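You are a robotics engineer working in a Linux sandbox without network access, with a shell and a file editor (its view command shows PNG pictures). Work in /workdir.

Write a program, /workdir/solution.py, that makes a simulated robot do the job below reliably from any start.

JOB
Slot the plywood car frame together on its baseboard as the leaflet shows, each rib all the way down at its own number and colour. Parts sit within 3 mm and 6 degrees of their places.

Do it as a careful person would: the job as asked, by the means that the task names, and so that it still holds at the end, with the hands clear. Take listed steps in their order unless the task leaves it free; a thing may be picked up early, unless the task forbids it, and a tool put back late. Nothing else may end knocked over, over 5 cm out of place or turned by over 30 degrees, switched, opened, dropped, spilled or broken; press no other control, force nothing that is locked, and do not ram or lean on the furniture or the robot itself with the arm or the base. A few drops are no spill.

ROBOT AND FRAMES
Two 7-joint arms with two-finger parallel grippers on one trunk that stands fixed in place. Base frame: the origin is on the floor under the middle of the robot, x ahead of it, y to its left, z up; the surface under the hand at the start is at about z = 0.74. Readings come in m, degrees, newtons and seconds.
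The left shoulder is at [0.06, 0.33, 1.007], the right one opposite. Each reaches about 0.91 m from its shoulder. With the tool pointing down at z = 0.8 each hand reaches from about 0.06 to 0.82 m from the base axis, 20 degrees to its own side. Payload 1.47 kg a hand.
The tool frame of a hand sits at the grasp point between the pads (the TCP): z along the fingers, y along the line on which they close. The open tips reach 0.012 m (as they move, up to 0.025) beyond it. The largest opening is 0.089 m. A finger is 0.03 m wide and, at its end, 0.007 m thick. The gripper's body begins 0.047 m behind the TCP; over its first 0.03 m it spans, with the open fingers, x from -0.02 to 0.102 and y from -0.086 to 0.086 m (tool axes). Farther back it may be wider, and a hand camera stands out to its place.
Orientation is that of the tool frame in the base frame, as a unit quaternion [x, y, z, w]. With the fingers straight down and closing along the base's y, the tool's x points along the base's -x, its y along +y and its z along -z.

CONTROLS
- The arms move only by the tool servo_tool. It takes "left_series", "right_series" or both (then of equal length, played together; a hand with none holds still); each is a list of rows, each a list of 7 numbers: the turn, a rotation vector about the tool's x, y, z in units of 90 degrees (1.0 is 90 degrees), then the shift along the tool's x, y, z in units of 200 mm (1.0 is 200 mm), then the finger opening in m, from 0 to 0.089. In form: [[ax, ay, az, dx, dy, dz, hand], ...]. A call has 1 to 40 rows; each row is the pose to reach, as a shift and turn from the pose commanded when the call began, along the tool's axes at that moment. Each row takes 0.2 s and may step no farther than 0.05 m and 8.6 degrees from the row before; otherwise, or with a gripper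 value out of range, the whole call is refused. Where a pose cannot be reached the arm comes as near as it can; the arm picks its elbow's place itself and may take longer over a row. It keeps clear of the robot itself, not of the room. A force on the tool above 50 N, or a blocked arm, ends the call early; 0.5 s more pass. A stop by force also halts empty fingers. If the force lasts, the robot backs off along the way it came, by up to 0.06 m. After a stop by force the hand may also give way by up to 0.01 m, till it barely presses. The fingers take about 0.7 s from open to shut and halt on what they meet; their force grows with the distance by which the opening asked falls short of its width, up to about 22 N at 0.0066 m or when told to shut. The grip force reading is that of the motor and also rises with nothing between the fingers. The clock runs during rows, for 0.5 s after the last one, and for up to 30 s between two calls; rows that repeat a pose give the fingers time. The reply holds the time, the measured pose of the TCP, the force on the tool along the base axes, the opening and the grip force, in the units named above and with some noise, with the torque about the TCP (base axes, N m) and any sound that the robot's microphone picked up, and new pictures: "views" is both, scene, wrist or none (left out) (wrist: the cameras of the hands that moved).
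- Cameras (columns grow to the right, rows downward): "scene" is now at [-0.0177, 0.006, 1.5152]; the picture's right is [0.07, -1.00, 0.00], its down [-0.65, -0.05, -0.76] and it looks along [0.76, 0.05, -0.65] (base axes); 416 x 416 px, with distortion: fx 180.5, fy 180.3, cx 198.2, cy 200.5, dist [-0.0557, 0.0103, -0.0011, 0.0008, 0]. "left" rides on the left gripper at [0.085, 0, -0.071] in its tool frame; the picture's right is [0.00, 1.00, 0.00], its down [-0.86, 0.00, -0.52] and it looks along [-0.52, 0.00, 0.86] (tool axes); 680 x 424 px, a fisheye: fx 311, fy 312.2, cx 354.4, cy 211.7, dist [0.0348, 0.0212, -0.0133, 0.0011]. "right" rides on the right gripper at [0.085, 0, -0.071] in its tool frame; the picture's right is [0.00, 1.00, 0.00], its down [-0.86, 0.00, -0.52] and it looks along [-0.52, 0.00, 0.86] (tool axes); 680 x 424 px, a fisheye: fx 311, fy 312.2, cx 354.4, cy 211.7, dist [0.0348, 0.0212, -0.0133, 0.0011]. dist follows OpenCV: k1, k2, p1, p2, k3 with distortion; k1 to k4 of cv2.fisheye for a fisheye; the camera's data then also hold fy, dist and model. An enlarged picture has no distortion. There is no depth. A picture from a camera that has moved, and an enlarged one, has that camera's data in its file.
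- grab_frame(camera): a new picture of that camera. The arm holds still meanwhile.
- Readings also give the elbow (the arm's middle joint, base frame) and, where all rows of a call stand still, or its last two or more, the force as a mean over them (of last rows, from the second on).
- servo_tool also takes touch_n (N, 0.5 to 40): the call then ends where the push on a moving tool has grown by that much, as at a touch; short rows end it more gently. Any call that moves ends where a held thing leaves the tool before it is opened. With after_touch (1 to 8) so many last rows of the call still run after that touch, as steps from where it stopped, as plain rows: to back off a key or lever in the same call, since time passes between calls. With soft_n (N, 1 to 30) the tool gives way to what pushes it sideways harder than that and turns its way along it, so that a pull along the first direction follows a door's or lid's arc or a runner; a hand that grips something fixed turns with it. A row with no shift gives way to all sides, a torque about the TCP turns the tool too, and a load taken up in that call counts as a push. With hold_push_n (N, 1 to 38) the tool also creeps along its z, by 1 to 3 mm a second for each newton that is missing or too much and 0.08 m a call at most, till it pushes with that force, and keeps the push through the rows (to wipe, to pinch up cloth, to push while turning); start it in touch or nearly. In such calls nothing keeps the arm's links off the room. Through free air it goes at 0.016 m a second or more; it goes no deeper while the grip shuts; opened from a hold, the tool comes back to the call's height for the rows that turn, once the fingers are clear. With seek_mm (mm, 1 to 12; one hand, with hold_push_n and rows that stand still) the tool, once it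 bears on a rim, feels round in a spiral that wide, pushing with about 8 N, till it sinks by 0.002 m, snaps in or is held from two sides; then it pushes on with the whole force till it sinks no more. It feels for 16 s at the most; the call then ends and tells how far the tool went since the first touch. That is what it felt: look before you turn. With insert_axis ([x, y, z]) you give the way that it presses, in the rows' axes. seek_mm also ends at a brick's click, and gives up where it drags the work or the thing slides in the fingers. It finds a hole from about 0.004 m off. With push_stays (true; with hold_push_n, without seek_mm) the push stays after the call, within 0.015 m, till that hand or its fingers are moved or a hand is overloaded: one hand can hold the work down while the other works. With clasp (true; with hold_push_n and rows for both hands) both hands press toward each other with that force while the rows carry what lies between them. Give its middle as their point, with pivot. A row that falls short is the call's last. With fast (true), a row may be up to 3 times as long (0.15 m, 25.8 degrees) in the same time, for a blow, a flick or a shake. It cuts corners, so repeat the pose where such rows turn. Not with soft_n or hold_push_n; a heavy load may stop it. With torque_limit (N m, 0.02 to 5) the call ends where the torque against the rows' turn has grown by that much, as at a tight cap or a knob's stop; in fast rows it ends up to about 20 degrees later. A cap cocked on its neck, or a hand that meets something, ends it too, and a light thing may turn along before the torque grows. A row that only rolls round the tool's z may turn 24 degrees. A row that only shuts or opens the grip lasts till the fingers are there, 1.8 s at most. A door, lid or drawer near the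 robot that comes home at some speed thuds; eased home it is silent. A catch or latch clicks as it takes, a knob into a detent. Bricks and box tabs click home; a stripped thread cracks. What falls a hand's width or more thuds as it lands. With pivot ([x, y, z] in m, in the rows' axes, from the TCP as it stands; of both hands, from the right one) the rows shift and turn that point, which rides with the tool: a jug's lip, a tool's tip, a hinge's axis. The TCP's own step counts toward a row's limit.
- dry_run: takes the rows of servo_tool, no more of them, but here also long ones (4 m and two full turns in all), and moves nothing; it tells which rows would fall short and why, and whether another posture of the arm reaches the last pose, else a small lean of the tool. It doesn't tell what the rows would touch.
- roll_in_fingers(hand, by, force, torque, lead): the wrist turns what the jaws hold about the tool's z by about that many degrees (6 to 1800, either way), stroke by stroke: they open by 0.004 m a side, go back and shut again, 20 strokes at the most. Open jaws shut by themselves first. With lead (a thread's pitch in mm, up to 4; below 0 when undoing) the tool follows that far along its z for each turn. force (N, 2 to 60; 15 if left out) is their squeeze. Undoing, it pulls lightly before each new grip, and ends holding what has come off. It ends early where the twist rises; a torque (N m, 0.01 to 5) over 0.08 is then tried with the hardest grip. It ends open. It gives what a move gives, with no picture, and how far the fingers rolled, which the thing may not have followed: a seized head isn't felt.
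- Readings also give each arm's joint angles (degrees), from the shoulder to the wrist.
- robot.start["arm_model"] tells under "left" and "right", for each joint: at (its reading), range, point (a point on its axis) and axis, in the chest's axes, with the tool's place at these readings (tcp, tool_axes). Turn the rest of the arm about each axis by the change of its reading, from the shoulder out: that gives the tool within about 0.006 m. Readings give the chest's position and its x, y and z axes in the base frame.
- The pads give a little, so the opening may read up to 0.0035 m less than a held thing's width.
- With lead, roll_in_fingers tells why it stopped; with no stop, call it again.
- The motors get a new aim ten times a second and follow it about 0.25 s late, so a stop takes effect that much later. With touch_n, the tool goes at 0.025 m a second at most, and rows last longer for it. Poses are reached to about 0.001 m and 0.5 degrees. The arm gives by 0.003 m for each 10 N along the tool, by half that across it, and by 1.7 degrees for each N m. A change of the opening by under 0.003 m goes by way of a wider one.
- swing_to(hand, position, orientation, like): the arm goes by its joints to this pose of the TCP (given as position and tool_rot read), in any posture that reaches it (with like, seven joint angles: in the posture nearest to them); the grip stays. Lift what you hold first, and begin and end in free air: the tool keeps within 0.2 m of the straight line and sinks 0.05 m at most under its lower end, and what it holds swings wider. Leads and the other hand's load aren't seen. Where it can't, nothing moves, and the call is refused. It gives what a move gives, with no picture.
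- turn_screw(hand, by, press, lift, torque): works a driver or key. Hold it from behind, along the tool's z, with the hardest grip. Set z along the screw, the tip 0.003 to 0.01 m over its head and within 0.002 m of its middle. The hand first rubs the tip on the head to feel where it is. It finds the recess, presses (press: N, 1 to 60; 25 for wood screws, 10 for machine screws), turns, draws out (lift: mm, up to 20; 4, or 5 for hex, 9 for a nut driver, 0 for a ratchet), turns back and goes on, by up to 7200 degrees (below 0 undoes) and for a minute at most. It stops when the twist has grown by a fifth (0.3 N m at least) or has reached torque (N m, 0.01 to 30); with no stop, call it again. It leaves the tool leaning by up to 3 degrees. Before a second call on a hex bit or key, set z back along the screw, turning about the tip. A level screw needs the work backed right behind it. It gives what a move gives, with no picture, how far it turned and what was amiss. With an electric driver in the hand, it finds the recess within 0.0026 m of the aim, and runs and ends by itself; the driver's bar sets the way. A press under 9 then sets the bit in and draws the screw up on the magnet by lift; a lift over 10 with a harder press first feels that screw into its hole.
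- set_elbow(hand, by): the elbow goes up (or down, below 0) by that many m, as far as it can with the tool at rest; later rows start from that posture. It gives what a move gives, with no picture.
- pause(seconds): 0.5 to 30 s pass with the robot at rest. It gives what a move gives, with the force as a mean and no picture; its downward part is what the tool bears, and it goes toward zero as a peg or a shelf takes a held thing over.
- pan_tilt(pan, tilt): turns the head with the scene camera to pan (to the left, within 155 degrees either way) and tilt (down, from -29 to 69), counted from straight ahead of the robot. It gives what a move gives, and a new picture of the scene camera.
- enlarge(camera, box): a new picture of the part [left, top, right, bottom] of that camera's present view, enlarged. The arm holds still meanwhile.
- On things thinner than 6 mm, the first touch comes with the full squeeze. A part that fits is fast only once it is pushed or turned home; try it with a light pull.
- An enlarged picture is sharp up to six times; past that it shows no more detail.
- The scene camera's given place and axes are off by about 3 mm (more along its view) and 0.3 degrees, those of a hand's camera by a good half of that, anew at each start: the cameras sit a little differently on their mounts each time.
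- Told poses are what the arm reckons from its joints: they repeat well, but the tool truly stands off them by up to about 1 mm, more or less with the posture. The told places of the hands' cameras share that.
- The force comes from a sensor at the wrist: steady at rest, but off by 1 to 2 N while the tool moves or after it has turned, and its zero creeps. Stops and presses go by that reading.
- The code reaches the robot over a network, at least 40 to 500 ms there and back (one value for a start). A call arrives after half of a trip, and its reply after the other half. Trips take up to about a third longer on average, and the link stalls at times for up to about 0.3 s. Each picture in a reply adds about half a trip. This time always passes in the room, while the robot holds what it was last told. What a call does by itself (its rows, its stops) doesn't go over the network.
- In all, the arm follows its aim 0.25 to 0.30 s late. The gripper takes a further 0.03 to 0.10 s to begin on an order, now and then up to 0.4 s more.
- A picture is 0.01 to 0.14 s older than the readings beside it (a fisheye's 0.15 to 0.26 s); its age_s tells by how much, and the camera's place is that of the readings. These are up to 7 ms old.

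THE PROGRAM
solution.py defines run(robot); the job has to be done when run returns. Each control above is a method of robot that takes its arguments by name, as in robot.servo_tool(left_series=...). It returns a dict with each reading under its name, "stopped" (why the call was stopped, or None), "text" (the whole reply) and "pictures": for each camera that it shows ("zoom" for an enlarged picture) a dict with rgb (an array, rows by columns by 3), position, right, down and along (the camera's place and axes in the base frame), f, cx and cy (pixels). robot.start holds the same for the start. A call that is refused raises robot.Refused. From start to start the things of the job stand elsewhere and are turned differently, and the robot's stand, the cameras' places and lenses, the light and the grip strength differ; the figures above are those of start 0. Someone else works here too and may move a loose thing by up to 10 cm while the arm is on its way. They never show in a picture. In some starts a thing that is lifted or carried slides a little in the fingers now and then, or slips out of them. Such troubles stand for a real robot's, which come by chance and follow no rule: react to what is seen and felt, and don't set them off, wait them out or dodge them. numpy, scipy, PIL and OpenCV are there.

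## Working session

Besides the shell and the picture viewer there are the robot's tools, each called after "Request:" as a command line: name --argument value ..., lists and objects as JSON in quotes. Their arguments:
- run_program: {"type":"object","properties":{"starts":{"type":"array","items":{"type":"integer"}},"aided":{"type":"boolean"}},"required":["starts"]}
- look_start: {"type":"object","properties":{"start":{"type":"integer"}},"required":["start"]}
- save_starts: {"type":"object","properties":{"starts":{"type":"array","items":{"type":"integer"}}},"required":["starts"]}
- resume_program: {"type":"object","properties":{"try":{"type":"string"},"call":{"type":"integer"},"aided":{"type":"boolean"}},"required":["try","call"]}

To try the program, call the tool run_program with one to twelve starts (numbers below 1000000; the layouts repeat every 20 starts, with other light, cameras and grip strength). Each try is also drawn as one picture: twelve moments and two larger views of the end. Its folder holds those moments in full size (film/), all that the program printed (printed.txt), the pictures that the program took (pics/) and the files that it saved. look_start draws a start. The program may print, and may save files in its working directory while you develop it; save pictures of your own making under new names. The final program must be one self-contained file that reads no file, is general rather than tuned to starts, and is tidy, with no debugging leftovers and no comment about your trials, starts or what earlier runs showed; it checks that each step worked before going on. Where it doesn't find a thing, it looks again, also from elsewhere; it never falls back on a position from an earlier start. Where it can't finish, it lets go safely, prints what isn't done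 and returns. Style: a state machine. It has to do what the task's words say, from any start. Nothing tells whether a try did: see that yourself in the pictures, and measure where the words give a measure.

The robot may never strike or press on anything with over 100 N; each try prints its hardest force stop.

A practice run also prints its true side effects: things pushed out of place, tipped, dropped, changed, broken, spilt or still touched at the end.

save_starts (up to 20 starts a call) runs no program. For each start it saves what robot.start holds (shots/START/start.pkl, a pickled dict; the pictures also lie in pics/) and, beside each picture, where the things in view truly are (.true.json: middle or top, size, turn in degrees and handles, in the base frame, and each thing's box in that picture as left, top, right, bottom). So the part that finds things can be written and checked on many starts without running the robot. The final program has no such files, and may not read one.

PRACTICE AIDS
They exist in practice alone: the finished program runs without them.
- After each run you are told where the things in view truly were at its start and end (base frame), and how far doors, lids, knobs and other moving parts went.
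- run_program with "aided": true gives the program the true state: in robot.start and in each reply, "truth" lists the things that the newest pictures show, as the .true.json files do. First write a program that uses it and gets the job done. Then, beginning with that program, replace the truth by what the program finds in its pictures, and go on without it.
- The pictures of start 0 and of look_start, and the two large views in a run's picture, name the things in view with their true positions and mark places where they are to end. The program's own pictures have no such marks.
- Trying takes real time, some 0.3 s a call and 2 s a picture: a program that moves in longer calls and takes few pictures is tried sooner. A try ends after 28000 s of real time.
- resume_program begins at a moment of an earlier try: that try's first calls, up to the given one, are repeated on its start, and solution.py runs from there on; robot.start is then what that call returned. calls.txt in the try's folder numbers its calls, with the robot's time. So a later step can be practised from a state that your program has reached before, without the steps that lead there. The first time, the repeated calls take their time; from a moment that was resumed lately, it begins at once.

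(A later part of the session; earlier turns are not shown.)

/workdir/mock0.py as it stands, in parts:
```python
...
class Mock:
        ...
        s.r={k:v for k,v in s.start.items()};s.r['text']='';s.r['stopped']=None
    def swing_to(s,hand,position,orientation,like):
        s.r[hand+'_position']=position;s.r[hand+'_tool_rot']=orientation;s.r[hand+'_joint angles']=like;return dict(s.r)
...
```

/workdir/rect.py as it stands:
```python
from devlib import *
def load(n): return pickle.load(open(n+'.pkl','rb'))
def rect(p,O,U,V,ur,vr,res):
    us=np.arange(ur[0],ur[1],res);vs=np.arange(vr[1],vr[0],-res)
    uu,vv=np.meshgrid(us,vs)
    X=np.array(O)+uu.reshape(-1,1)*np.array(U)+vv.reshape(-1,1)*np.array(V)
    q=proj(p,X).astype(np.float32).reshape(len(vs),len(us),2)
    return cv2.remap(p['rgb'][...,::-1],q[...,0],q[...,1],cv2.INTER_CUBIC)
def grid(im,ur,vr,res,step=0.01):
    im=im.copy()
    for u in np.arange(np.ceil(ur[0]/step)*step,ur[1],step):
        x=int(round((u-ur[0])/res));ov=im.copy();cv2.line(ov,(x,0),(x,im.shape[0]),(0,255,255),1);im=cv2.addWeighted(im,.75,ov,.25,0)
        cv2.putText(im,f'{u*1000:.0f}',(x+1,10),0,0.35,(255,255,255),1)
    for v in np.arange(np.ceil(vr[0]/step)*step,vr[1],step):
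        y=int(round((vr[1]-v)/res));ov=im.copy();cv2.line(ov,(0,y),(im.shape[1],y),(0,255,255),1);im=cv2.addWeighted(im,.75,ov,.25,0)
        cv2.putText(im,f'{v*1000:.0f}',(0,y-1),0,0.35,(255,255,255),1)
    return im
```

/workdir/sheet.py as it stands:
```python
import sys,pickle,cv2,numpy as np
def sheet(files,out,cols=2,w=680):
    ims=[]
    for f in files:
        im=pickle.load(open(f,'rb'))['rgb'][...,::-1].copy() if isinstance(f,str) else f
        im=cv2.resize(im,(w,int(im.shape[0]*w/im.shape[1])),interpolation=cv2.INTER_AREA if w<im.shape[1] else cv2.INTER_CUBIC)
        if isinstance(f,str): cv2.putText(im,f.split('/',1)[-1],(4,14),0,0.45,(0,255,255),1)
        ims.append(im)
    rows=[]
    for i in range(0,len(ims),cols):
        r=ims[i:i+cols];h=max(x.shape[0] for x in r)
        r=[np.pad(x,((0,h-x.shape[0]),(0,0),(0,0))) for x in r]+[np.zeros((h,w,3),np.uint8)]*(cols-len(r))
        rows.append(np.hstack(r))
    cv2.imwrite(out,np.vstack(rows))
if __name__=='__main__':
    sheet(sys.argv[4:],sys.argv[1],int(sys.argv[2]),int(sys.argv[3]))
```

Request:
run_program --starts '[0,2,5,8,10,13]' --aided true

```text
start 0: the program ran to its end; ended at 263 s after 157 calls; force stops 0; side effects: none; picture: runs/013_start0/film.png
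truly, at the start (base frame, m): side profile middle [0.753, 0.295, 0.803], turned -90.0 degrees; side profile middle [0.753, -0.085, 0.803], turned -90.0 degrees; red taped rib middle [0.635, 0.395, 0.775], turned 0.0 degrees; orange taped rib middle [0.635, -0.23, 0.78], turned 0.0 degrees; yellow taped rib middle [0.635, -0.14, 0.784], turned 0.0 degrees; green taped rib middle [0.635, 0.485, 0.796], turned 0.0 degrees; teal taped rib middle [0.635, -0.185, 0.8], turned 0.0 degrees; blue taped rib middle [0.635, 0.35, 0.797], turned 0.0 degrees; purple taped rib middle [0.635, -0.275, 0.789], turned 0.0 degrees; black taped rib middle [0.635, 0.44, 0.784], turned 0.0 degrees; grooved baseboard middle [0.6, 0.105, 0.762], turned -90.0 degrees; frame board middle [0.635, 0.105, 0.752], turned -90.0 degrees
truly, at the end (base frame, m): side profile middle [0.566, 0.105, 0.815], turned -90.0 degrees; side profile middle [0.634, 0.105, 0.815], turned -90.0 degrees; red taped rib middle [0.6, -0.035, 0.795], turned 0.0 degrees; orange taped rib middle [0.6, 0.005, 0.8], turned 0.0 degrees; yellow taped rib middle [0.6, 0.045, 0.804], turned 0.0 degrees; green taped rib middle [0.6, 0.085, 0.816], turned 0.0 degrees; teal taped rib middle [0.6, 0.125, 0.82], turned 0.0 degrees; blue taped rib middle [0.6, 0.165, 0.817], turned 0.0 degrees; purple taped rib middle [0.599, 0.205, 0.809], turned 0.0 degrees; black taped rib middle [0.599, 0.244, 0.804], turned 0.0 degrees; grooved baseboard middle [0.6, 0.105, 0.762], turned -90.0 degrees; frame board middle [0.635, 0.105, 0.752], turned -90.0 degrees; frame leaflet middle [0.908, 0.141, 0.873], turned -90.0 degrees
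30 0side0 left lean 0: closed[0, 0, -43]y-90t0 lifted[0, 0, -43]y-90t0 hover[0, 0, -44]y-90t0 down True left -0.2[0, 0, -43]y-90t0  END [0. 0.] -90.0 0 0.764
54 1side1 right lean 25: closed[0, 0, -43]y-90t0 lifted[0, 0, -44]y-90t0 hover[0, 1, -43]y-90t0 down True left 2.7[-1, 1, -43]y-90t1  END [0. 0.] -90.0 0 0.764
83 2red left lean 0: TOUCH2 2.4 closed[0, 0, -33]y0t0 lifted[-1, 0, -33]y0t0 hover[-1, 0, -33]y0t0 OFF[ 0.   0.  -2.2] down True left 0.1[0, 0, -33]y0t0  END [0. 0.] 0.0 0 0.772
113 3orange right lean 0: TOUCH2 2.4 closed[0, 0, -34]y0t0 lifted[0, 0, -34]y0t0 hover[0, 0, -34]y0t0 OFF[ 0.   0.  -2.3] down True left 0.1[0, 0, -34]y0t0  END [0. 0.] 0.0 0 0.772
138 4yellow right lean 0: TOUCH2 1.2 closed[0, 0, -30]y0t0 lifted[0, 0, -30]y0t0 hover[0, 0, -29]y0t0 down True left 1.3[0, 0, -30]y0t0  END [0. 0.] 0.0 0 0.772
162 5green left lean 0: closed[0, -1, -40]y0t0 lifted[0, 0, -39]y0t0 hover[0, -1, -39]y0t0 down True left -0.8[-1, -1, -39]y0t0  END [-1. -1.] 0.0 0 0.772
187 6teal right lean 5: closed[1, 0, -43]y0t0 lifted[0, 0, -43]y0t0 hover[1, 0, -44]y0t0 down True left 0.1[0, 0, -43]y0t0  END [ 0. -1.] 0.0 0 0.772
210 7blue left lean 0: closed[0, 0, -40]y0t0 lifted[0, 0, -39]y0t0 hover[0, 0, -40]y0t0 down True left -0.2[0, -1, -40]y0t0  END [ 0. -1.] 0.0 0 0.772
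236 8purple right lean 25: closed[0, 0, -34]y0t0 lifted[0, -1, -33]y0t0 hover[0, 0, -34]y0t0 OFF[ 0.   0.  -1.7] down True left -0.7[0, 0, -34]y0t0  END [-1.  0.] 0.0 0 0.772
260 9black left lean 0: closed[0, 0, -28]y0t0 lifted[0, -1, -28]y0t0 hover[0, 0, -27]y0t0 down True left 0.1[-1, -1, -27]y0t0  END [-1. -1.] 0.0 0 0.772

start 2: the program ran to its end; ended at 304 s after 164 calls; force stops 0; side effects: none; picture: runs/013_start2/film.png
truly, at the start (base frame, m): side profile middle [0.703, 0.345, 0.803], turned -90.0 degrees; side profile middle [0.703, -0.035, 0.803], turned -90.0 degrees; red taped rib middle [0.585, 0.445, 0.775], turned 0.0 degrees; orange taped rib middle [0.585, -0.18, 0.78], turned 0.0 degrees; yellow taped rib middle [0.585, -0.09, 0.784], turned 0.0 degrees; green taped rib middle [0.585, 0.535, 0.796], turned 0.0 degrees; teal taped rib middle [0.585, -0.135, 0.8], turned 0.0 degrees; blue taped rib middle [0.585, 0.4, 0.797], turned 0.0 degrees; purple taped rib middle [0.585, -0.225, 0.789], turned 0.0 degrees; black taped rib middle [0.585, 0.49, 0.784], turned 0.0 degrees; grooved baseboard middle [0.55, 0.155, 0.762], turned -90.0 degrees; frame board middle [0.585, 0.155, 0.752], turned -90.0 degrees
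truly, at the end (base frame, m): side profile middle [0.516, 0.155, 0.815], turned -90.0 degrees; side profile middle [0.584, 0.155, 0.815], turned -90.0 degrees; red taped rib middle [0.55, 0.015, 0.795], turned 0.0 degrees; orange taped rib middle [0.55, 0.055, 0.8], turned 0.0 degrees; yellow taped rib middle [0.55, 0.095, 0.804], turned 0.0 degrees; green taped rib middle [0.583, 0.536, 0.796], turned 0.0 degrees; teal taped rib middle [0.585, -0.135, 0.8], turned 0.0 degrees; blue taped rib middle [0.55, 0.215, 0.817], turned 0.0 degrees; purple taped rib middle [0.55, 0.255, 0.809], turned 0.0 degrees; black taped rib middle [0.588, 0.494, 0.767], turned -5.0 degrees; grooved baseboard middle [0.55, 0.155, 0.762], turned -90.0 degrees; frame board middle [0.585, 0.155, 0.752], turned -90.0 degrees
m and 2.0 degrees)
   TEXT right hand out of reach, approached as far as the arm can: row 1 (row 1: the arm would meet the other arm; short by 0.006 m and 0.0 degrees)
   TEXT right hand out of reach, approached as far as the arm can: row 1 (row 1: the arm would meet the other arm; short by 0.015 m and 0.0 degrees)
   TEXT right hand out of reach, approached as far as the arm can: row 1 (row 1: the arm would meet the other arm; short by 0.032 m and 0.0 degrees)
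   TEXT right hand out of reach, approached as far as the arm can: row 1 (row 1: the arm would meet the other arm; short by 0.042 m and 1.0 degrees)
   TEXT right hand out of reach, approached as far as the arm can: row 1 (row 1: the arm would meet the other arm; short by 0.004 m and 0.0 degrees)
   TEXT right hand out of reach, approached as far as the arm can: row 1 (row 1: the arm would meet the other arm; short by 0.004 m and 0.0 degrees)
   TEXT right hand out of reach, approached as far as the arm can: row 1 (row 1: the arm would meet the other arm; short by 0.004 m and 0.0 degrees)
   TEXT right hand out of reach, approached as far as the arm can: row 1 (row 1: the arm would meet the other arm; short by 0.03 m and 0.0 degrees)
225 6teal right lean 5: closed[48, 12, -154]y0t0 lifted[48, 12, -154]y0t0 hover[48, 12, -154]y0t0 OFF[  50.8    9.9 -111.5] down False left -20.1[48, 12, -154]y0t0  END [  35. -310.] 0.0 0 0.752
   TEXT right hand out of reach, approached as far as the arm can: row 1 (row 1: the arm would meet the other arm; short by 0.04 m and 1.0 degrees)
255 7blue left lean 0: closed[0, 0, -40]y0t0 lifted[0, -1, -40]y0t0 hover[0, -1, -40]y0t0 down True left 0.5[0, -1, -41]y0t0  END [0. 0.] 0.0 0 0.772
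285 8purple right lean 25: closed[0, -1, -33]y0t0 lifted[0, 0, -33]y0t0 hover[1, 0, -32]y0t0 down True left 0.5[1, -1, -33]y0t0  END [0. 0.] 0.0 0 0.772
   MOVED 295.7 green [0.583, 0.53, 0.796] -> [0.583, 0.535, 0.796] yaw 0.0 tilt 1 z [0.752, 0.841]
   STOP 299.9 stopped in row 7 (left hand): the held thing left the tool; the commanded pose is now the 
9black left lean 0: closed[1, 0, -26]y0t0 
299.9 l LOST p=[0.5848 0.4902 0.9383] F=[-0.7  0.2  0. ] w=0.0 | [0.588, 0.494, 0.767] yaw -5.0 tilt 90 z [0.764, 0.77]
301.9 l LOST p=[0.5848 0.4902 0.9383] F=[-0.7  0.2  0. ] w=0.0 | [0.588, 0.494, 0.767] yaw -5.0 tilt 90 z [0.764, 0.77]
SKIP black {'name': 'black taped rib', 'centre': [0.588, 0.494, 0.767], 'size': [0.116, 0.006, 0.064], 'yaw': -5.0, 'tilt': 90, 'foot_top_z': [0.764, 0.77]}

start 5: the program ran to its end; ended at 256 s after 165 calls; force stops 0; side effects: none; picture: runs/013_start5/film.png
truly, at the start (base frame, m): side profile middle [0.753, 0.245, 0.803], turned -90.0 degrees; side profile middle [0.753, -0.135, 0.803], turned -90.0 degrees; red taped rib middle [0.635, 0.345, 0.775], turned 0.0 degrees; orange taped rib middle [0.635, -0.28, 0.78], turned 0.0 degrees; yellow taped rib middle [0.635, -0.19, 0.784], turned 0.0 degrees; green taped rib middle [0.635, 0.435, 0.796], turned 0.0 degrees; teal taped rib middle [0.635, -0.235, 0.8], turned 0.0 degrees; blue taped rib middle [0.635, 0.3, 0.797], turned 0.0 degrees; purple taped rib middle [0.635, -0.325, 0.789], turned 0.0 degrees; black taped rib middle [0.635, 0.39, 0.784], turned 0.0 degrees; grooved baseboard middle [0.6, 0.055, 0.762], turned -90.0 degrees; frame board middle [0.635, 0.055, 0.752], turned -90.0 degrees
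truly, at the end (base frame, m): side profile middle [0.566, 0.055, 0.815], turned -90.0 degrees; side profile middle [0.634, 0.055, 0.815], turned -90.0 degrees; red taped rib middle [0.6, -0.085, 0.795], turned 0.0 degrees; orange taped rib middle [0.601, -0.045, 0.8], turned 0.0 degrees; yellow taped rib middle [0.6, -0.005, 0.804], turned 0.0 degrees; green taped rib middle [0.601, 0.035, 0.816], turned 0.0 degrees; teal taped rib middle [0.6, 0.075, 0.82], turned 0.0 degrees; blue taped rib middle [0.601, 0.115, 0.817], turned 0.0 degrees; purple taped rib middle [0.601, 0.156, 0.809], turned 0.0 degrees; black taped rib middle [0.6, 0.195, 0.804], turned 0.0 degrees; grooved baseboard middle [0.6, 0.055, 0.762], turned -90.0 degrees; frame board middle [0.635, 0.055, 0.752], turned -90.0 degrees
28 0side0 left lean 0: closed[0, 0, -43]y-90t0 lifted[0, 1, -43]y-90t0 hover[0, 0, -44]y-90t0 down True left -0.1[0, 0, -43]y-90t0  END [0. 0.] -90.0 0 0.764
50 1side1 right lean 15: closed[2, 0, -43]y-90t0 lifted[1, 0, -44]y-90t0 hover[1, 1, -44]y-90t0 down True left 6.3[1, 1, -44]y-90t0  END [0. 0.] -90.0 0 0.764
78 2red left lean 0: TOUCH2 2.3 closed[-1, 0, -33]y0t0 lifted[0, 1, -33]y0t0 hover[-1, 0, -33]y0t0 OFF[ 0.   0.  -2.8] down True left -0.3[0, 0, -33]y0t0  END [0. 0.] 0.0 0 0.772
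106 3orange right lean 0: TOUCH2 0.8 closed[0, -1, -32]y0t0 lifted[0, -1, -33]y0t0 hover[1, -1, -33]y0t0 down True left 0.8[1, 0, -33]y0t0  END [1. 0.] 0.0 0 0.772
130 4yellow right lean 0: TOUCH2 0.5 closed[0, 0, -29]y0t0 lifted[0, 0, -29]y0t0 hover[0, -1, -29]y0t0 down True left 0.5[0, 0, -29]y0t0  END [0. 0.] 0.0 0 0.772
153 5green left lean 0: closed[0, 1, -40]y0t0 lifted[1, 1, -40]y0t0 hover[0, 0, -46]y0t0 OFF[ 0.   0.  -6.3] down True left -0.4[1, 0, -46]y0t0  END [1. 0.] 0.0 0 0.772
   STOP 163.0 stopped in row 7 (right hand): the held thing left the tool; the commanded pose is now the
6teal right lean 0: closed[0, 0, -43]y0t0 
163.0 r LOST p=[ 0.6341 -0.235   0.9664] F=[ 0.  -0.1 -0.1] w=0.0 | [0.633, -0.231, 0.8] yaw 0.0 tilt 4 z [0.752, 0.848]
164.6 r LOST p=[ 0.6341 -0.235   0.9664] F=[ 0.  -0.1 -0.1] w=0.0 | [0.633, -0.231, 0.8] yaw 0.0 tilt 4 z [0.752, 0.848]
   MOVED 171.1 teal [0.633, -0.231, 0.8] -> [0.633, -0.233, 0.8] yaw 0.0 tilt 1 z [0.752, 0.848]
186 6teal_1 right lean 0: closed[0, -1, -44]y0t1 lifted[0, 0, -44]y0t0 hover[0, -1, -51]y0t0 OFF[ 0.   0.  -7.9] down True left -0.8[0, 0, -50]y0t0  END [0. 0.] 0.0 0 0.772
208 7blue left lean 0: closed[0, 0, -40]y0t0 lifted[0, 1, -40]y0t0 hover[-1, 1, -40]y0t0 down True left -0.4[1, 0, -40]y0t0  END [1. 0.] 0.0 0 0.772
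232 8purple right lean 10: closed[0, -1, -33]y0t0 lifted[-1, 0, -32]y0t0 hover[0, 0, -32]y0t0 down True left -0.3[0, -1, -33]y0t0  END [1. 1.] 0.0 0 0.772
254 9black left lean 0: closed[0, 1, -27]y0t0 lifted[0, 1, -28]y0t0 hover[0, 1, -27]y0t0 down True left -0.0[0, 0, -27]y0t0  END [0. 0.] 0.0 0 0.772

start 8: the program ran to its end; ended at 313 s after 157 calls; force stops 0; side effects: none; picture: runs/013_start8/film.png
truly, at the start (base frame, m): side profile middle [0.603, 0.245, 0.803], turned -90.0 degrees; side profile middle [0.603, -0.135, 0.803], turned -90.0 degrees; red taped rib middle [0.485, 0.345, 0.775], turned 0.0 degrees; orange taped rib middle [0.485, -0.28, 0.78], turned 0.0 degrees; yellow taped rib middle [0.485, -0.19, 0.784], turned 0.0 degrees; green taped rib middle [0.485, 0.435, 0.796], turned 0.0 degrees; teal taped rib middle [0.485, -0.235, 0.8], turned 0.0 degrees; blue taped rib middle [0.485, 0.3, 0.797], turned 0.0 degrees; purple taped rib middle [0.485, -0.325, 0.789], turned 0.0 degrees; black taped rib middle [0.485, 0.39, 0.784], turned 0.0 degrees; grooved baseboard middle [0.45, 0.055, 0.762], turned -90.0 degrees; frame board middle [0.485, 0.055, 0.752], turned -90.0 degrees; frame leaflet middle [0.834, 0.09, 0.873], turned -94.0 degrees
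truly, at the end (base frame, m): side profile middle [0.416, 0.055, 0.815], turned -90.0 degrees; side profile middle [0.484, 0.055, 0.815], turned -90.0 degrees; red taped rib middle [0.45, -0.085, 0.795], turned 0.0 degrees; orange taped rib middle [0.45, -0.045, 0.8], turned 0.0 degrees; yellow taped rib middle [0.45, -0.005, 0.804], turned 0.0 degrees; green taped rib middle [0.45, 0.035, 0.816], turned 0.0 degrees; teal taped rib middle [0.45, 0.075, 0.82], turned 0.0 degrees; blue taped rib middle [0.45, 0.115, 0.817], turned 0.0 degrees; purple taped rib middle [0.45, 0.155, 0.809], turned 0.0 degrees; black taped rib middle [0.451, 0.194, 0.804], turned 0.0 degrees; grooved baseboard middle [0.45, 0.055, 0.762], turned -90.0 degrees; frame board middle [0.485, 0.055, 0.752], turned -90.0 degrees; frame leaflet middle [0.834, 0.09, 0.873], turned -94.0 degrees
36 0side0 left lean 0: closed[0, 0, -44]y-90t0 lifted[0, 0, -43]y-90t0 hover[0, 0, -43]y-90t0 down True left 2.8[0, -1, -43]y-90t1  END [-0.  0.] -90.0 0 0.764
65 1side1 right lean 0: closed[0, 0, -44]y-90t0 lifted[0, 0, -44]y-90t0 hover[0, 0, -44]y-90t0 down True left 0.0[0, 0, -44]y-90t0  END [0. 0.] -90.0 0 0.764
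100 2red left lean 0: TOUCH2 2.1 closed[0, 1, -33]y0t0 lifted[0, 1, -33]y0t0 hover[1, 1, -33]y0t0 OFF[ 0.   0.  -2.7] down True left -0.6[1, 1, -33]y0t0  END [1. 0.] 0.0 0 0.772
135 3orange right lean 0: TOUCH2 2.2 closed[0, 0, -34]y0t0 lifted[0, 0, -34]y0t0 hover[0, 0, -33]y0t0 OFF[ 0.  0. -2.] down True left 0.2[-1, 0, -34]y0t0  END [0. 1.] 0.0 0 0.772
166 4yellow right lean 0: TOUCH2 0.9 closed[0, 0, -30]y0t0 lifted[0, 0, -30]y0t0 hover[0, 0, -30]y0t0 OFF[ 0.   0.  -1.5] down True left -0.7[0, 1, -30]y0t0  END [0. 1.] 0.0 0 0.772
195 5green left lean 0: closed[0, 1, -40]y0t0 lifted[1, 1, -40]y0t0 hover[1, 2, -40]y0t0 OFF[0.  1.6 0. ] down True left 0.3[1, 0, -40]y0t0  END [ 1. -1.] 0.0 0 0.772
224 6teal right lean 0: closed[0, 1, -43]y0t0 lifted[0, 0, -43]y0t0 hover[0, 0, -43]y0t0 down True left -0.1[0, 1, -43]y0t0  END [0. 1.] 0.0 0 0.772
252 7blue left lean 0: closed[0, 1, -40]y0t0 lifted[0, 1, -40]y0t0 hover[0, 1, -40]y0t0 down True left 0.0[0, 1, -40]y0t0  END [0. 1.] 0.0 0 0.772
282 8purple right lean 0: closed[0, 0, -33]y0t0 lifted[0, 0, -33]y0t0 hover[0, 1, -33]y0t0 down True left 0.0[-1, 1, -33]y0t0  END [-1.  1.] 0.0 0 0.772
310 9black left lean 0: closed[1, 1, -27]y0t0 lifted[1, 0, -27]y0t0 hover[1, 1, -27]y0t0 OFF[0.  1.4 0. ] down True left 0.1[1, 0, -27]y0t0  END [ 1. -1.] 0.0 0 0.772

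start 10: the program ran to its end; ended at 309 s after 157 calls; force stops 0; side effects: none; picture: runs/013_start10/film.png
truly, at the start (base frame, m): side profile middle [0.703, 0.145, 0.803], turned -90.0 degrees; side profile middle [0.703, -0.235, 0.803], turned -90.0 degrees; red taped rib middle [0.585, 0.245, 0.775], turned 0.0 degrees; orange taped rib middle [0.585, -0.38, 0.78], turned 0.0 degrees; yellow taped rib middle [0.585, -0.29, 0.784], turned 0.0 degrees; green taped rib middle [0.585, 0.335, 0.796], turned 0.0 degrees; teal taped rib middle [0.585, -0.335, 0.8], turned 0.0 degrees; blue taped rib middle [0.585, 0.2, 0.797], turned 0.0 degrees; purple taped rib middle [0.585, -0.425, 0.789], turned 0.0 degrees; black taped rib middle [0.585, 0.29, 0.784], turned 0.0 degrees; grooved baseboard middle [0.55, -0.045, 0.762], turned -90.0 degrees; frame board middle [0.585, -0.045, 0.752], turned -90.0 degrees
truly, at the end (base frame, m): side profile middle [0.516, -0.045, 0.815], turned -90.0 degrees; side profile middle [0.584, -0.045, 0.815], turned -90.0 degrees; red taped rib middle [0.551, -0.185, 0.795], turned 0.0 degrees; orange taped rib middle [0.551, -0.145, 0.8], turned 0.0 degrees; yellow taped rib middle [0.551, -0.105, 0.804], turned 0.0 degrees; green taped rib middle [0.551, -0.065, 0.816], turned 0.0 degrees; teal taped rib middle [0.551, -0.025, 0.82], turned 0.0 degrees; blue taped rib middle [0.551, 0.015, 0.817], turned 0.0 degrees; purple taped rib middle [0.55, 0.055, 0.809], turned 0.0 degrees; black taped rib middle [0.551, 0.095, 0.804], turned 0.0 degrees; grooved baseboard middle [0.55, -0.045, 0.762], turned -90.0 degrees; frame board middle [0.585, -0.045, 0.752], turned -90.0 degrees
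36 0side0 left lean 0: closed[0, 0, -44]y-90t0 lifted[0, 1, -44]y-90t0 hover[1, 0, -43]y-90t0 down True left 0.1[0, 0, -44]y-90t0  END [0. 0.] -90.0 0 0.764
65 1side1 right lean 0: closed[0, 0, -43]y-90t0 lifted[0, 0, -43]y-90t0 hover[0, 0, -49]y-90t0 OFF[ 0.   0.  -5.1] down True left 0.1[-1, 1, -49]y-90t0  END [-0.  1.] -90.0 0 0.764
97 2red left lean 5: TOUCH2 3.1 closed[0, 1, -34]y0t0 lifted[0, 0, -33]y0t0 hover[0, 0, -34]y0t0 OFF[ 0.   0.  -3.6] down True left 49.7[0, 0, -33]y0t0  END [0. 1.] 1.0 0 0.772
132 3orange right lean 0: TOUCH2 2.4 closed[0, 1, -34]y0t0 lifted[0, 1, -34]y0t0 hover[0, 0, -34]y0t0 OFF[ 0.   0.  -2.4] down True left -0.1[0, 0, -34]y0t0  END [0. 0.] 0.0 0 0.772
161 4yellow right lean 0: TOUCH2 0.9 closed[0, 1, -30]y0t0 lifted[0, 0, -29]y0t0 hover[0, 0, -29]y0t0 down True left 0.8[0, 0, -30]y0t0  END [0. 0.] 0.0 0 0.772
191 5green left lean 0: closed[0, 0, -39]y0t0 lifted[0, 0, -39]y0t0 hover[0, 1, -39]y0t0 down True left -0.5[0, 1, -40]y0t0  END [1. 0.] 0.0 0 0.772
219 6teal right lean 0: closed[0, 0, -43]y0t0 lifted[0, 0, -43]y0t0 hover[1, 0, -43]y0t0 down True left -0.4[1, 1, -43]y0t0  END [1. 0.] 0.0 0 0.772
248 7blue left lean 0: closed[0, 0, -39]y0t0 lifted[1, 0, -39]y0t0 hover[0, 1, -40]y0t0 down True left -0.8[1, 1, -39]y0t0  END [1. 0.] 0.0 0 0.772
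278 8purple right lean 0: closed[0, 1, -32]y0t0 lifted[0, 0, -32]y0t0 hover[0, 1, -33]y0t0 down True left -0.4[0, 1, -33]y0t0  END [0. 1.] 0.0 0 0.772
306 9black left lean 0: closed[1, 0, -27]y0t0 lifted[0, 0, -28]y0t0 hover[1, 0, -27]y0t0 down True left -0.2[1, 0, -27]y0t0  END [ 1. -0.] 0.0 0 0.772

start 13: the program ran to its end; ended at 255 s after 157 calls; force stops 0; side effects: none; picture: runs/013_start13/film.png
truly, at the start (base frame, m): side profile middle [0.703, 0.345, 0.803], turned -90.0 degrees; side profile middle [0.703, -0.035, 0.803], turned -90.0 degrees; red taped rib middle [0.585, 0.445, 0.775], turned 0.0 degrees; orange taped rib middle [0.585, -0.18, 0.78], turned 0.0 degrees; yellow taped rib middle [0.585, -0.09, 0.784], turned 0.0 degrees; green taped rib middle [0.585, 0.535, 0.796], turned 0.0 degrees; teal taped rib middle [0.585, -0.135, 0.8], turned 0.0 degrees; blue taped rib middle [0.585, 0.4, 0.797], turned 0.0 degrees; purple taped rib middle [0.585, -0.225, 0.789], turned 0.0 degrees; black taped rib middle [0.585, 0.49, 0.784], turned 0.0 degrees
truly, at the end (base frame, m): side profile middle [0.516, 0.155, 0.815], turned -90.0 degrees; side profile middle [0.584, 0.155, 0.815], turned -90.0 degrees; red taped rib middle [0.55, 0.015, 0.795], turned 0.0 degrees; orange taped rib middle [0.55, 0.055, 0.8], turned 0.0 degrees; yellow taped rib middle [0.55, 0.094, 0.804], turned 0.0 degrees; green taped rib middle [0.549, 0.134, 0.816], turned 0.0 degrees; teal taped rib middle [0.55, 0.174, 0.82], turned 0.0 degrees; blue taped rib middle [0.549, 0.214, 0.817], turned 0.0 degrees; purple taped rib middle [0.549, 0.255, 0.809], turned 0.0 degrees; black taped rib middle [0.55, 0.295, 0.804], turned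 0.0 degrees; grooved baseboard middle [0.55, 0.155, 0.762], turned -90.0 degrees; frame board middle [0.585, 0.155, 0.752], turned -90.0 degrees
29 0side0 left lean 0: closed[0, 0, -43]y-90t0 lifted[0, 0, -44]y-90t0 hover[0, 0, -44]y-90t0 down True left -0.2[0, 0, -43]y-90t0  END [0. 0.] -90.0 0 0.764
53 1side1 right lean 10: closed[0, 0, -44]y-90t0 lifted[0, 0, -45]y-90t0 hover[1, -1, -44]y-90t0 down True left 0.0[0, 0, -44]y-90t0  END [-0.  0.] -90.0 0 0.764
82 2red left lean 0: TOUCH2 2.4 closed[-1, 0, -33]y0t0 lifted[-1, 0, -33]y0t0 hover[-1, 0, -33]y0t0 OFF[ 0.   0.  -2.4] down True left 0.1[0, 0, -33]y0t0  END [0. 0.] 0.0 0 0.772
111 3orange right lean 0: TOUCH2 1.6 closed[-1, -1, -34]y0t0 lifted[-1, -1, -33]y0t0 hover[0, -1, -32]y0t0 down True left 1.7[0, 0, -34]y0t0  END [0. 0.] 0.0 0 0.772
135 4yellow right lean 0: TOUCH2 0.9 closed[0, -2, -29]y0t0 lifted[-1, -1, -30]y0t0 hover[0, -1, -29]y0t0 down True left 1.1[0, -1, -30]y0t0  END [ 0. -1.] 0.0 0 0.772
159 5green left lean 0: closed[0, -1, -39]y0t0 lifted[-1, -1, -39]y0t0 hover[-1, 0, -39]y0t0 down True left -0.8[-1, 0, -39]y0t0  END [-1. -1.] 0.0 0 0.772
183 6teal right lean 5: closed[0, -1, -43]y0t0 lifted[-1, -1, -43]y0t0 hover[0, -1, -43]y0t0 down True left -0.2[0, -1, -43]y0t0  END [ 0. -1.] 0.0 0 0.772
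206 7blue left lean 0: closed[-1, 0, -39]y0t0 lifted[-1, 0, -40]y0t0 hover[-1, 0, -41]y0t0 down True left -0.5[-1, 0, -40]y0t0  END [-1. -1.] 0.0 0 0.772
229 8purple right lean 25: closed[0, -2, -32]y0t0 lifted[0, -1, -31]y0t0 hover[0, -1, -31]y0t0 down True left 28.2[1, -1, -31]y0t0  END [-1.  0.] 0.0 0 0.772
253 9black left lean 0: closed[0, 0, -26]y0t0 lifted[-1, 0, -26]y0t0 hover[-1, -1, -26]y0t0 down True left -0.6[0, 0, -26]y0t0  END [ 0. -0.] 0.0 0 0.772
```

```bash
cd /workdir; grep -v "would meet" runs/013_start2/printed.txt | cut -c1-230 | head -30; grep "would meet" runs/013_start2/printed.txt | head -2 | cut -c1-300
```

```text
37 0side0 left lean 0: closed[0, 0, -43]y-90t0 lifted[0, 0, -44]y-90t0 hover[0, 0, -44]y-90t0 down True left -0.5[0, 0, -43]y-90t0  END [0. 0.] -90.0 0 0.764
66 1side1 right lean 10: closed[0, 0, -43]y-90t0 lifted[0, 0, -44]y-90t0 hover[0, 1, -43]y-90t0 down True left -0.3[0, 1, -43]y-90t0  END [-0.  1.] -90.0 0 0.764
101 2red left lean 0: TOUCH2 2.1 closed[0, -1, -32]y0t0 lifted[-1, -1, -32]y0t0 hover[-1, -1, -33]y0t0 OFF[-1.5  0.  -2.3] down True left 0.1[0, -1, -33]y0t0  END [1. 0.] 0.0 0 0.772
136 3orange right lean 0: TOUCH2 2.6 closed[0, 0, -35]y0t0 lifted[0, 0, -34]y0t0 hover[0, 0, -34]y0t0 OFF[ 0.   0.  -2.1] down True left 0.3[0, 0, -34]y0t0  END [0. 0.] 0.0 0 0.772
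167 4yellow right lean 0: TOUCH2 1.8 closed[0, 0, -31]y0t0 lifted[-1, 0, -30]y0t0 hover[-1, 0, -31]y0t0 OFF[ 0.   0.  -2.6] down True left -0.8[0, 0, -31]y0t0  END [0. 0.] 0.0 0 0.772
   STOP 180.3 stopped in row 7 (left hand): the held thing left the tool; the commanded pose is now the 
5green left lean 0: closed[1, -1, -40]y0t0 
180.3 l LOST p=[0.5839 0.5346 0.9612] F=[ 0.4 -0.6 -0.2] w=0.0 | [0.583, 0.53, 0.796] yaw 0.0 tilt 8 z [0.752, 0.841]
182.2 l LOST p=[0.5839 0.5346 0.9612] F=[ 0.4 -0.6 -0.2] w=0.0 | [0.583, 0.53, 0.796] yaw 0.0 tilt 8 z [0.752, 0.841]
207 5green_1 left lean 0: TOUCH closed[0, 0, -68]y0t8 lifted[0, 0, -168]y0t8 hover[33, 396, -154]y0t8 OFF[  32.6  395.5 -114.9] down False left 30.2[46, 580, -205]y0t8  END [ 33. 395.] 0.0 8 0.752
225 6teal right lean 5: closed[48, 12, -154]y0t0 lifted[48, 12, -154]y0t0 hover[48, 12, -154]y0t0 OFF[  50.8    9.9 -111.5] down False left -20.1[48, 12, -154]y0t0  END [  35. -310.] 0.0 0 0.752
255 7blue left lean 0: closed[0, 0, -40]y0t0 lifted[0, -1, -40]y0t0 hover[0, -1, -40]y0t0 down True left 0.5[0, -1, -41]y0t0  END [0. 0.] 0.0 0 0.772
285 8purple right lean 25: closed[0, -1, -33]y0t0 lifted[0, 0, -33]y0t0 hover[1, 0, -32]y0t0 down True left 0.5[1, -1, -33]y0t0  END [0. 0.] 0.0 0 0.772
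   MOVED 295.7 green [0.583, 0.53, 0.796] -> [0.583, 0.535, 0.796] yaw 0.0 tilt 1 z [0.752, 0.841]
   STOP 299.9 stopped in row 7 (left hand): the held thing left the tool; the commanded pose is now the 
9black left lean 0: closed[1, 0, -26]y0t0 
299.9 l LOST p=[0.5848 0.4902 0.9383] F=[-0.7  0.2  0. ] w=0.0 | [0.588, 0.494, 0.767] yaw -5.0 tilt 90 z [0.764, 0.77]
301.9 l LOST p=[0.5848 0.4902 0.9383] F=[-0.7  0.2  0. ] w=0.0 | [0.588, 0.494, 0.767] yaw -5.0 tilt 90 z [0.764, 0.77]
SKIP black {'name': 'black taped rib', 'centre': [0.588, 0.494, 0.767], 'size': [0.116, 0.006, 0.064], 'yaw': -5.0, 'tilt': 90, 'foot_top_z': [0.764, 0.77]}
   TEXT left hand out of reach, approached as far as the arm can: row 5 (row 5: the arm would meet the other arm; short by 0.012 m and 0.0 degrees)
   TEXT left hand out of reach, approached as far as the arm can: row 1 (row 1: the arm would meet the other arm; short by 0.004 m and 0.0 degrees)
```

View /workdir/runs/013_start2/film.png

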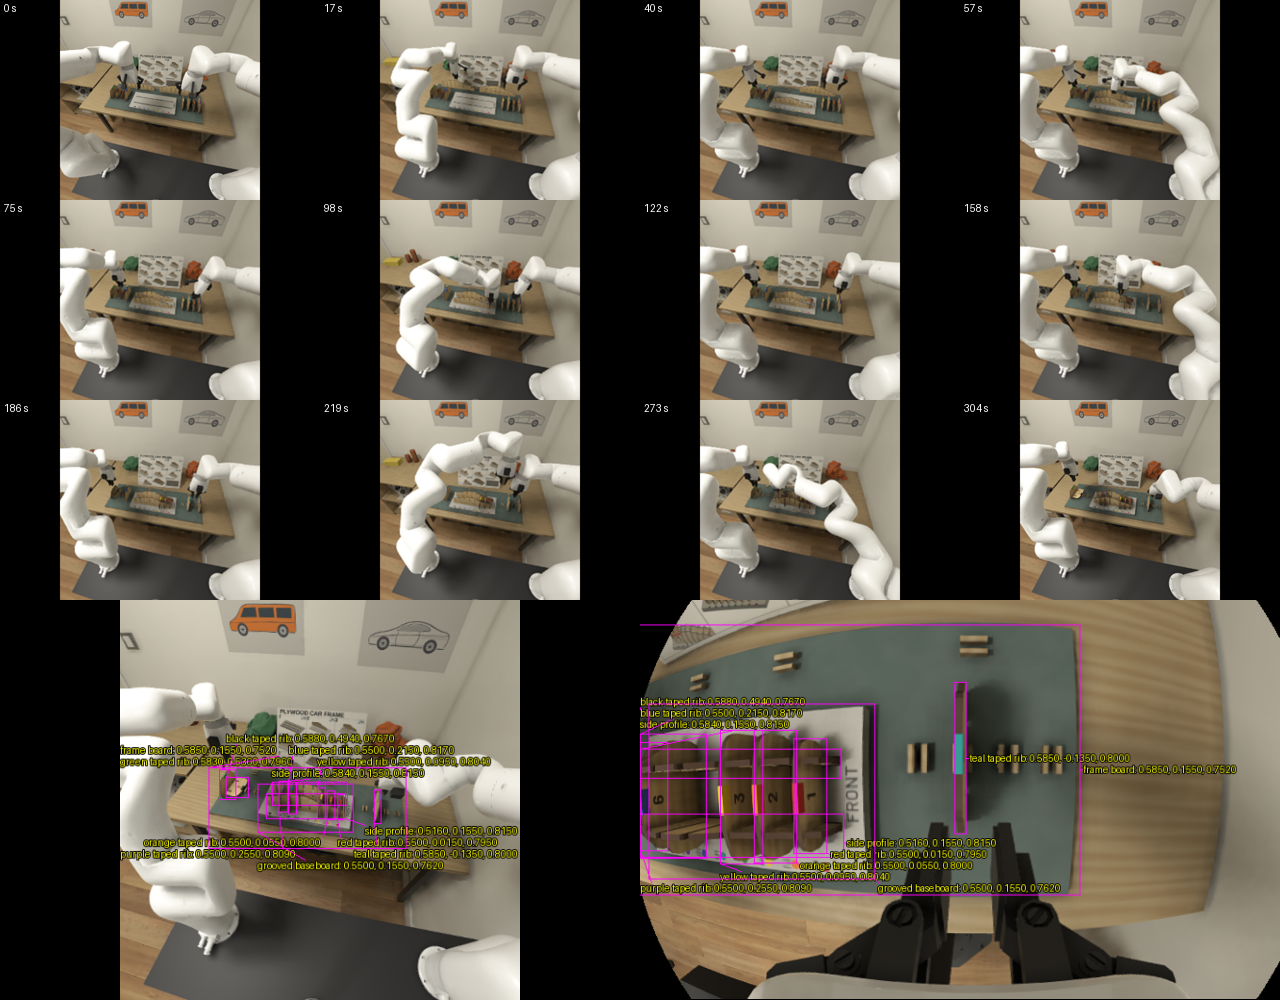

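```bash
cd /workdir && cat > t1.py <<'E'
from rect import *
from sheet import sheet
import glob
ims=[]
for f in sorted(glob.glob('runs/009_start3/*_watch_z.pkl'))+sorted(glob.glob('runs/012_start6/*_watch_z.pkl'),key=lambda s:s[-20:] and s.split('/')[-1]):
    p=load(f[:-4]);n=f.split('/')[-1][1:].split('_')[0]
    e=p['truth'][n] if isinstance(p['truth'],dict) else [e for e in p['truth'] if n in e['name']][0]
    c=np.array(e['centre']);s=np.sign(p['position'][1]-c[1])
    O=np.array([c[0],c[1]+s*.003,e['foot_top_z'][0]])
    ur,vr,res=(-.075,.075),(-.008,.104),.00022
    im=grid(rect(p,O,(1,0,0),(0,0,1),ur,vr,res),ur,vr,res)
    cv2.putText(im,n,(20,30),0,.8,(0,0,255),2);ims.append(im)
sheet(ims[:4],'v/a.png',2,ims[0].shape[1]);sheet(ims[4:],'v/b.png',2,ims[0].shape[1])
E
python t1.py
```

```text
(no output)
```

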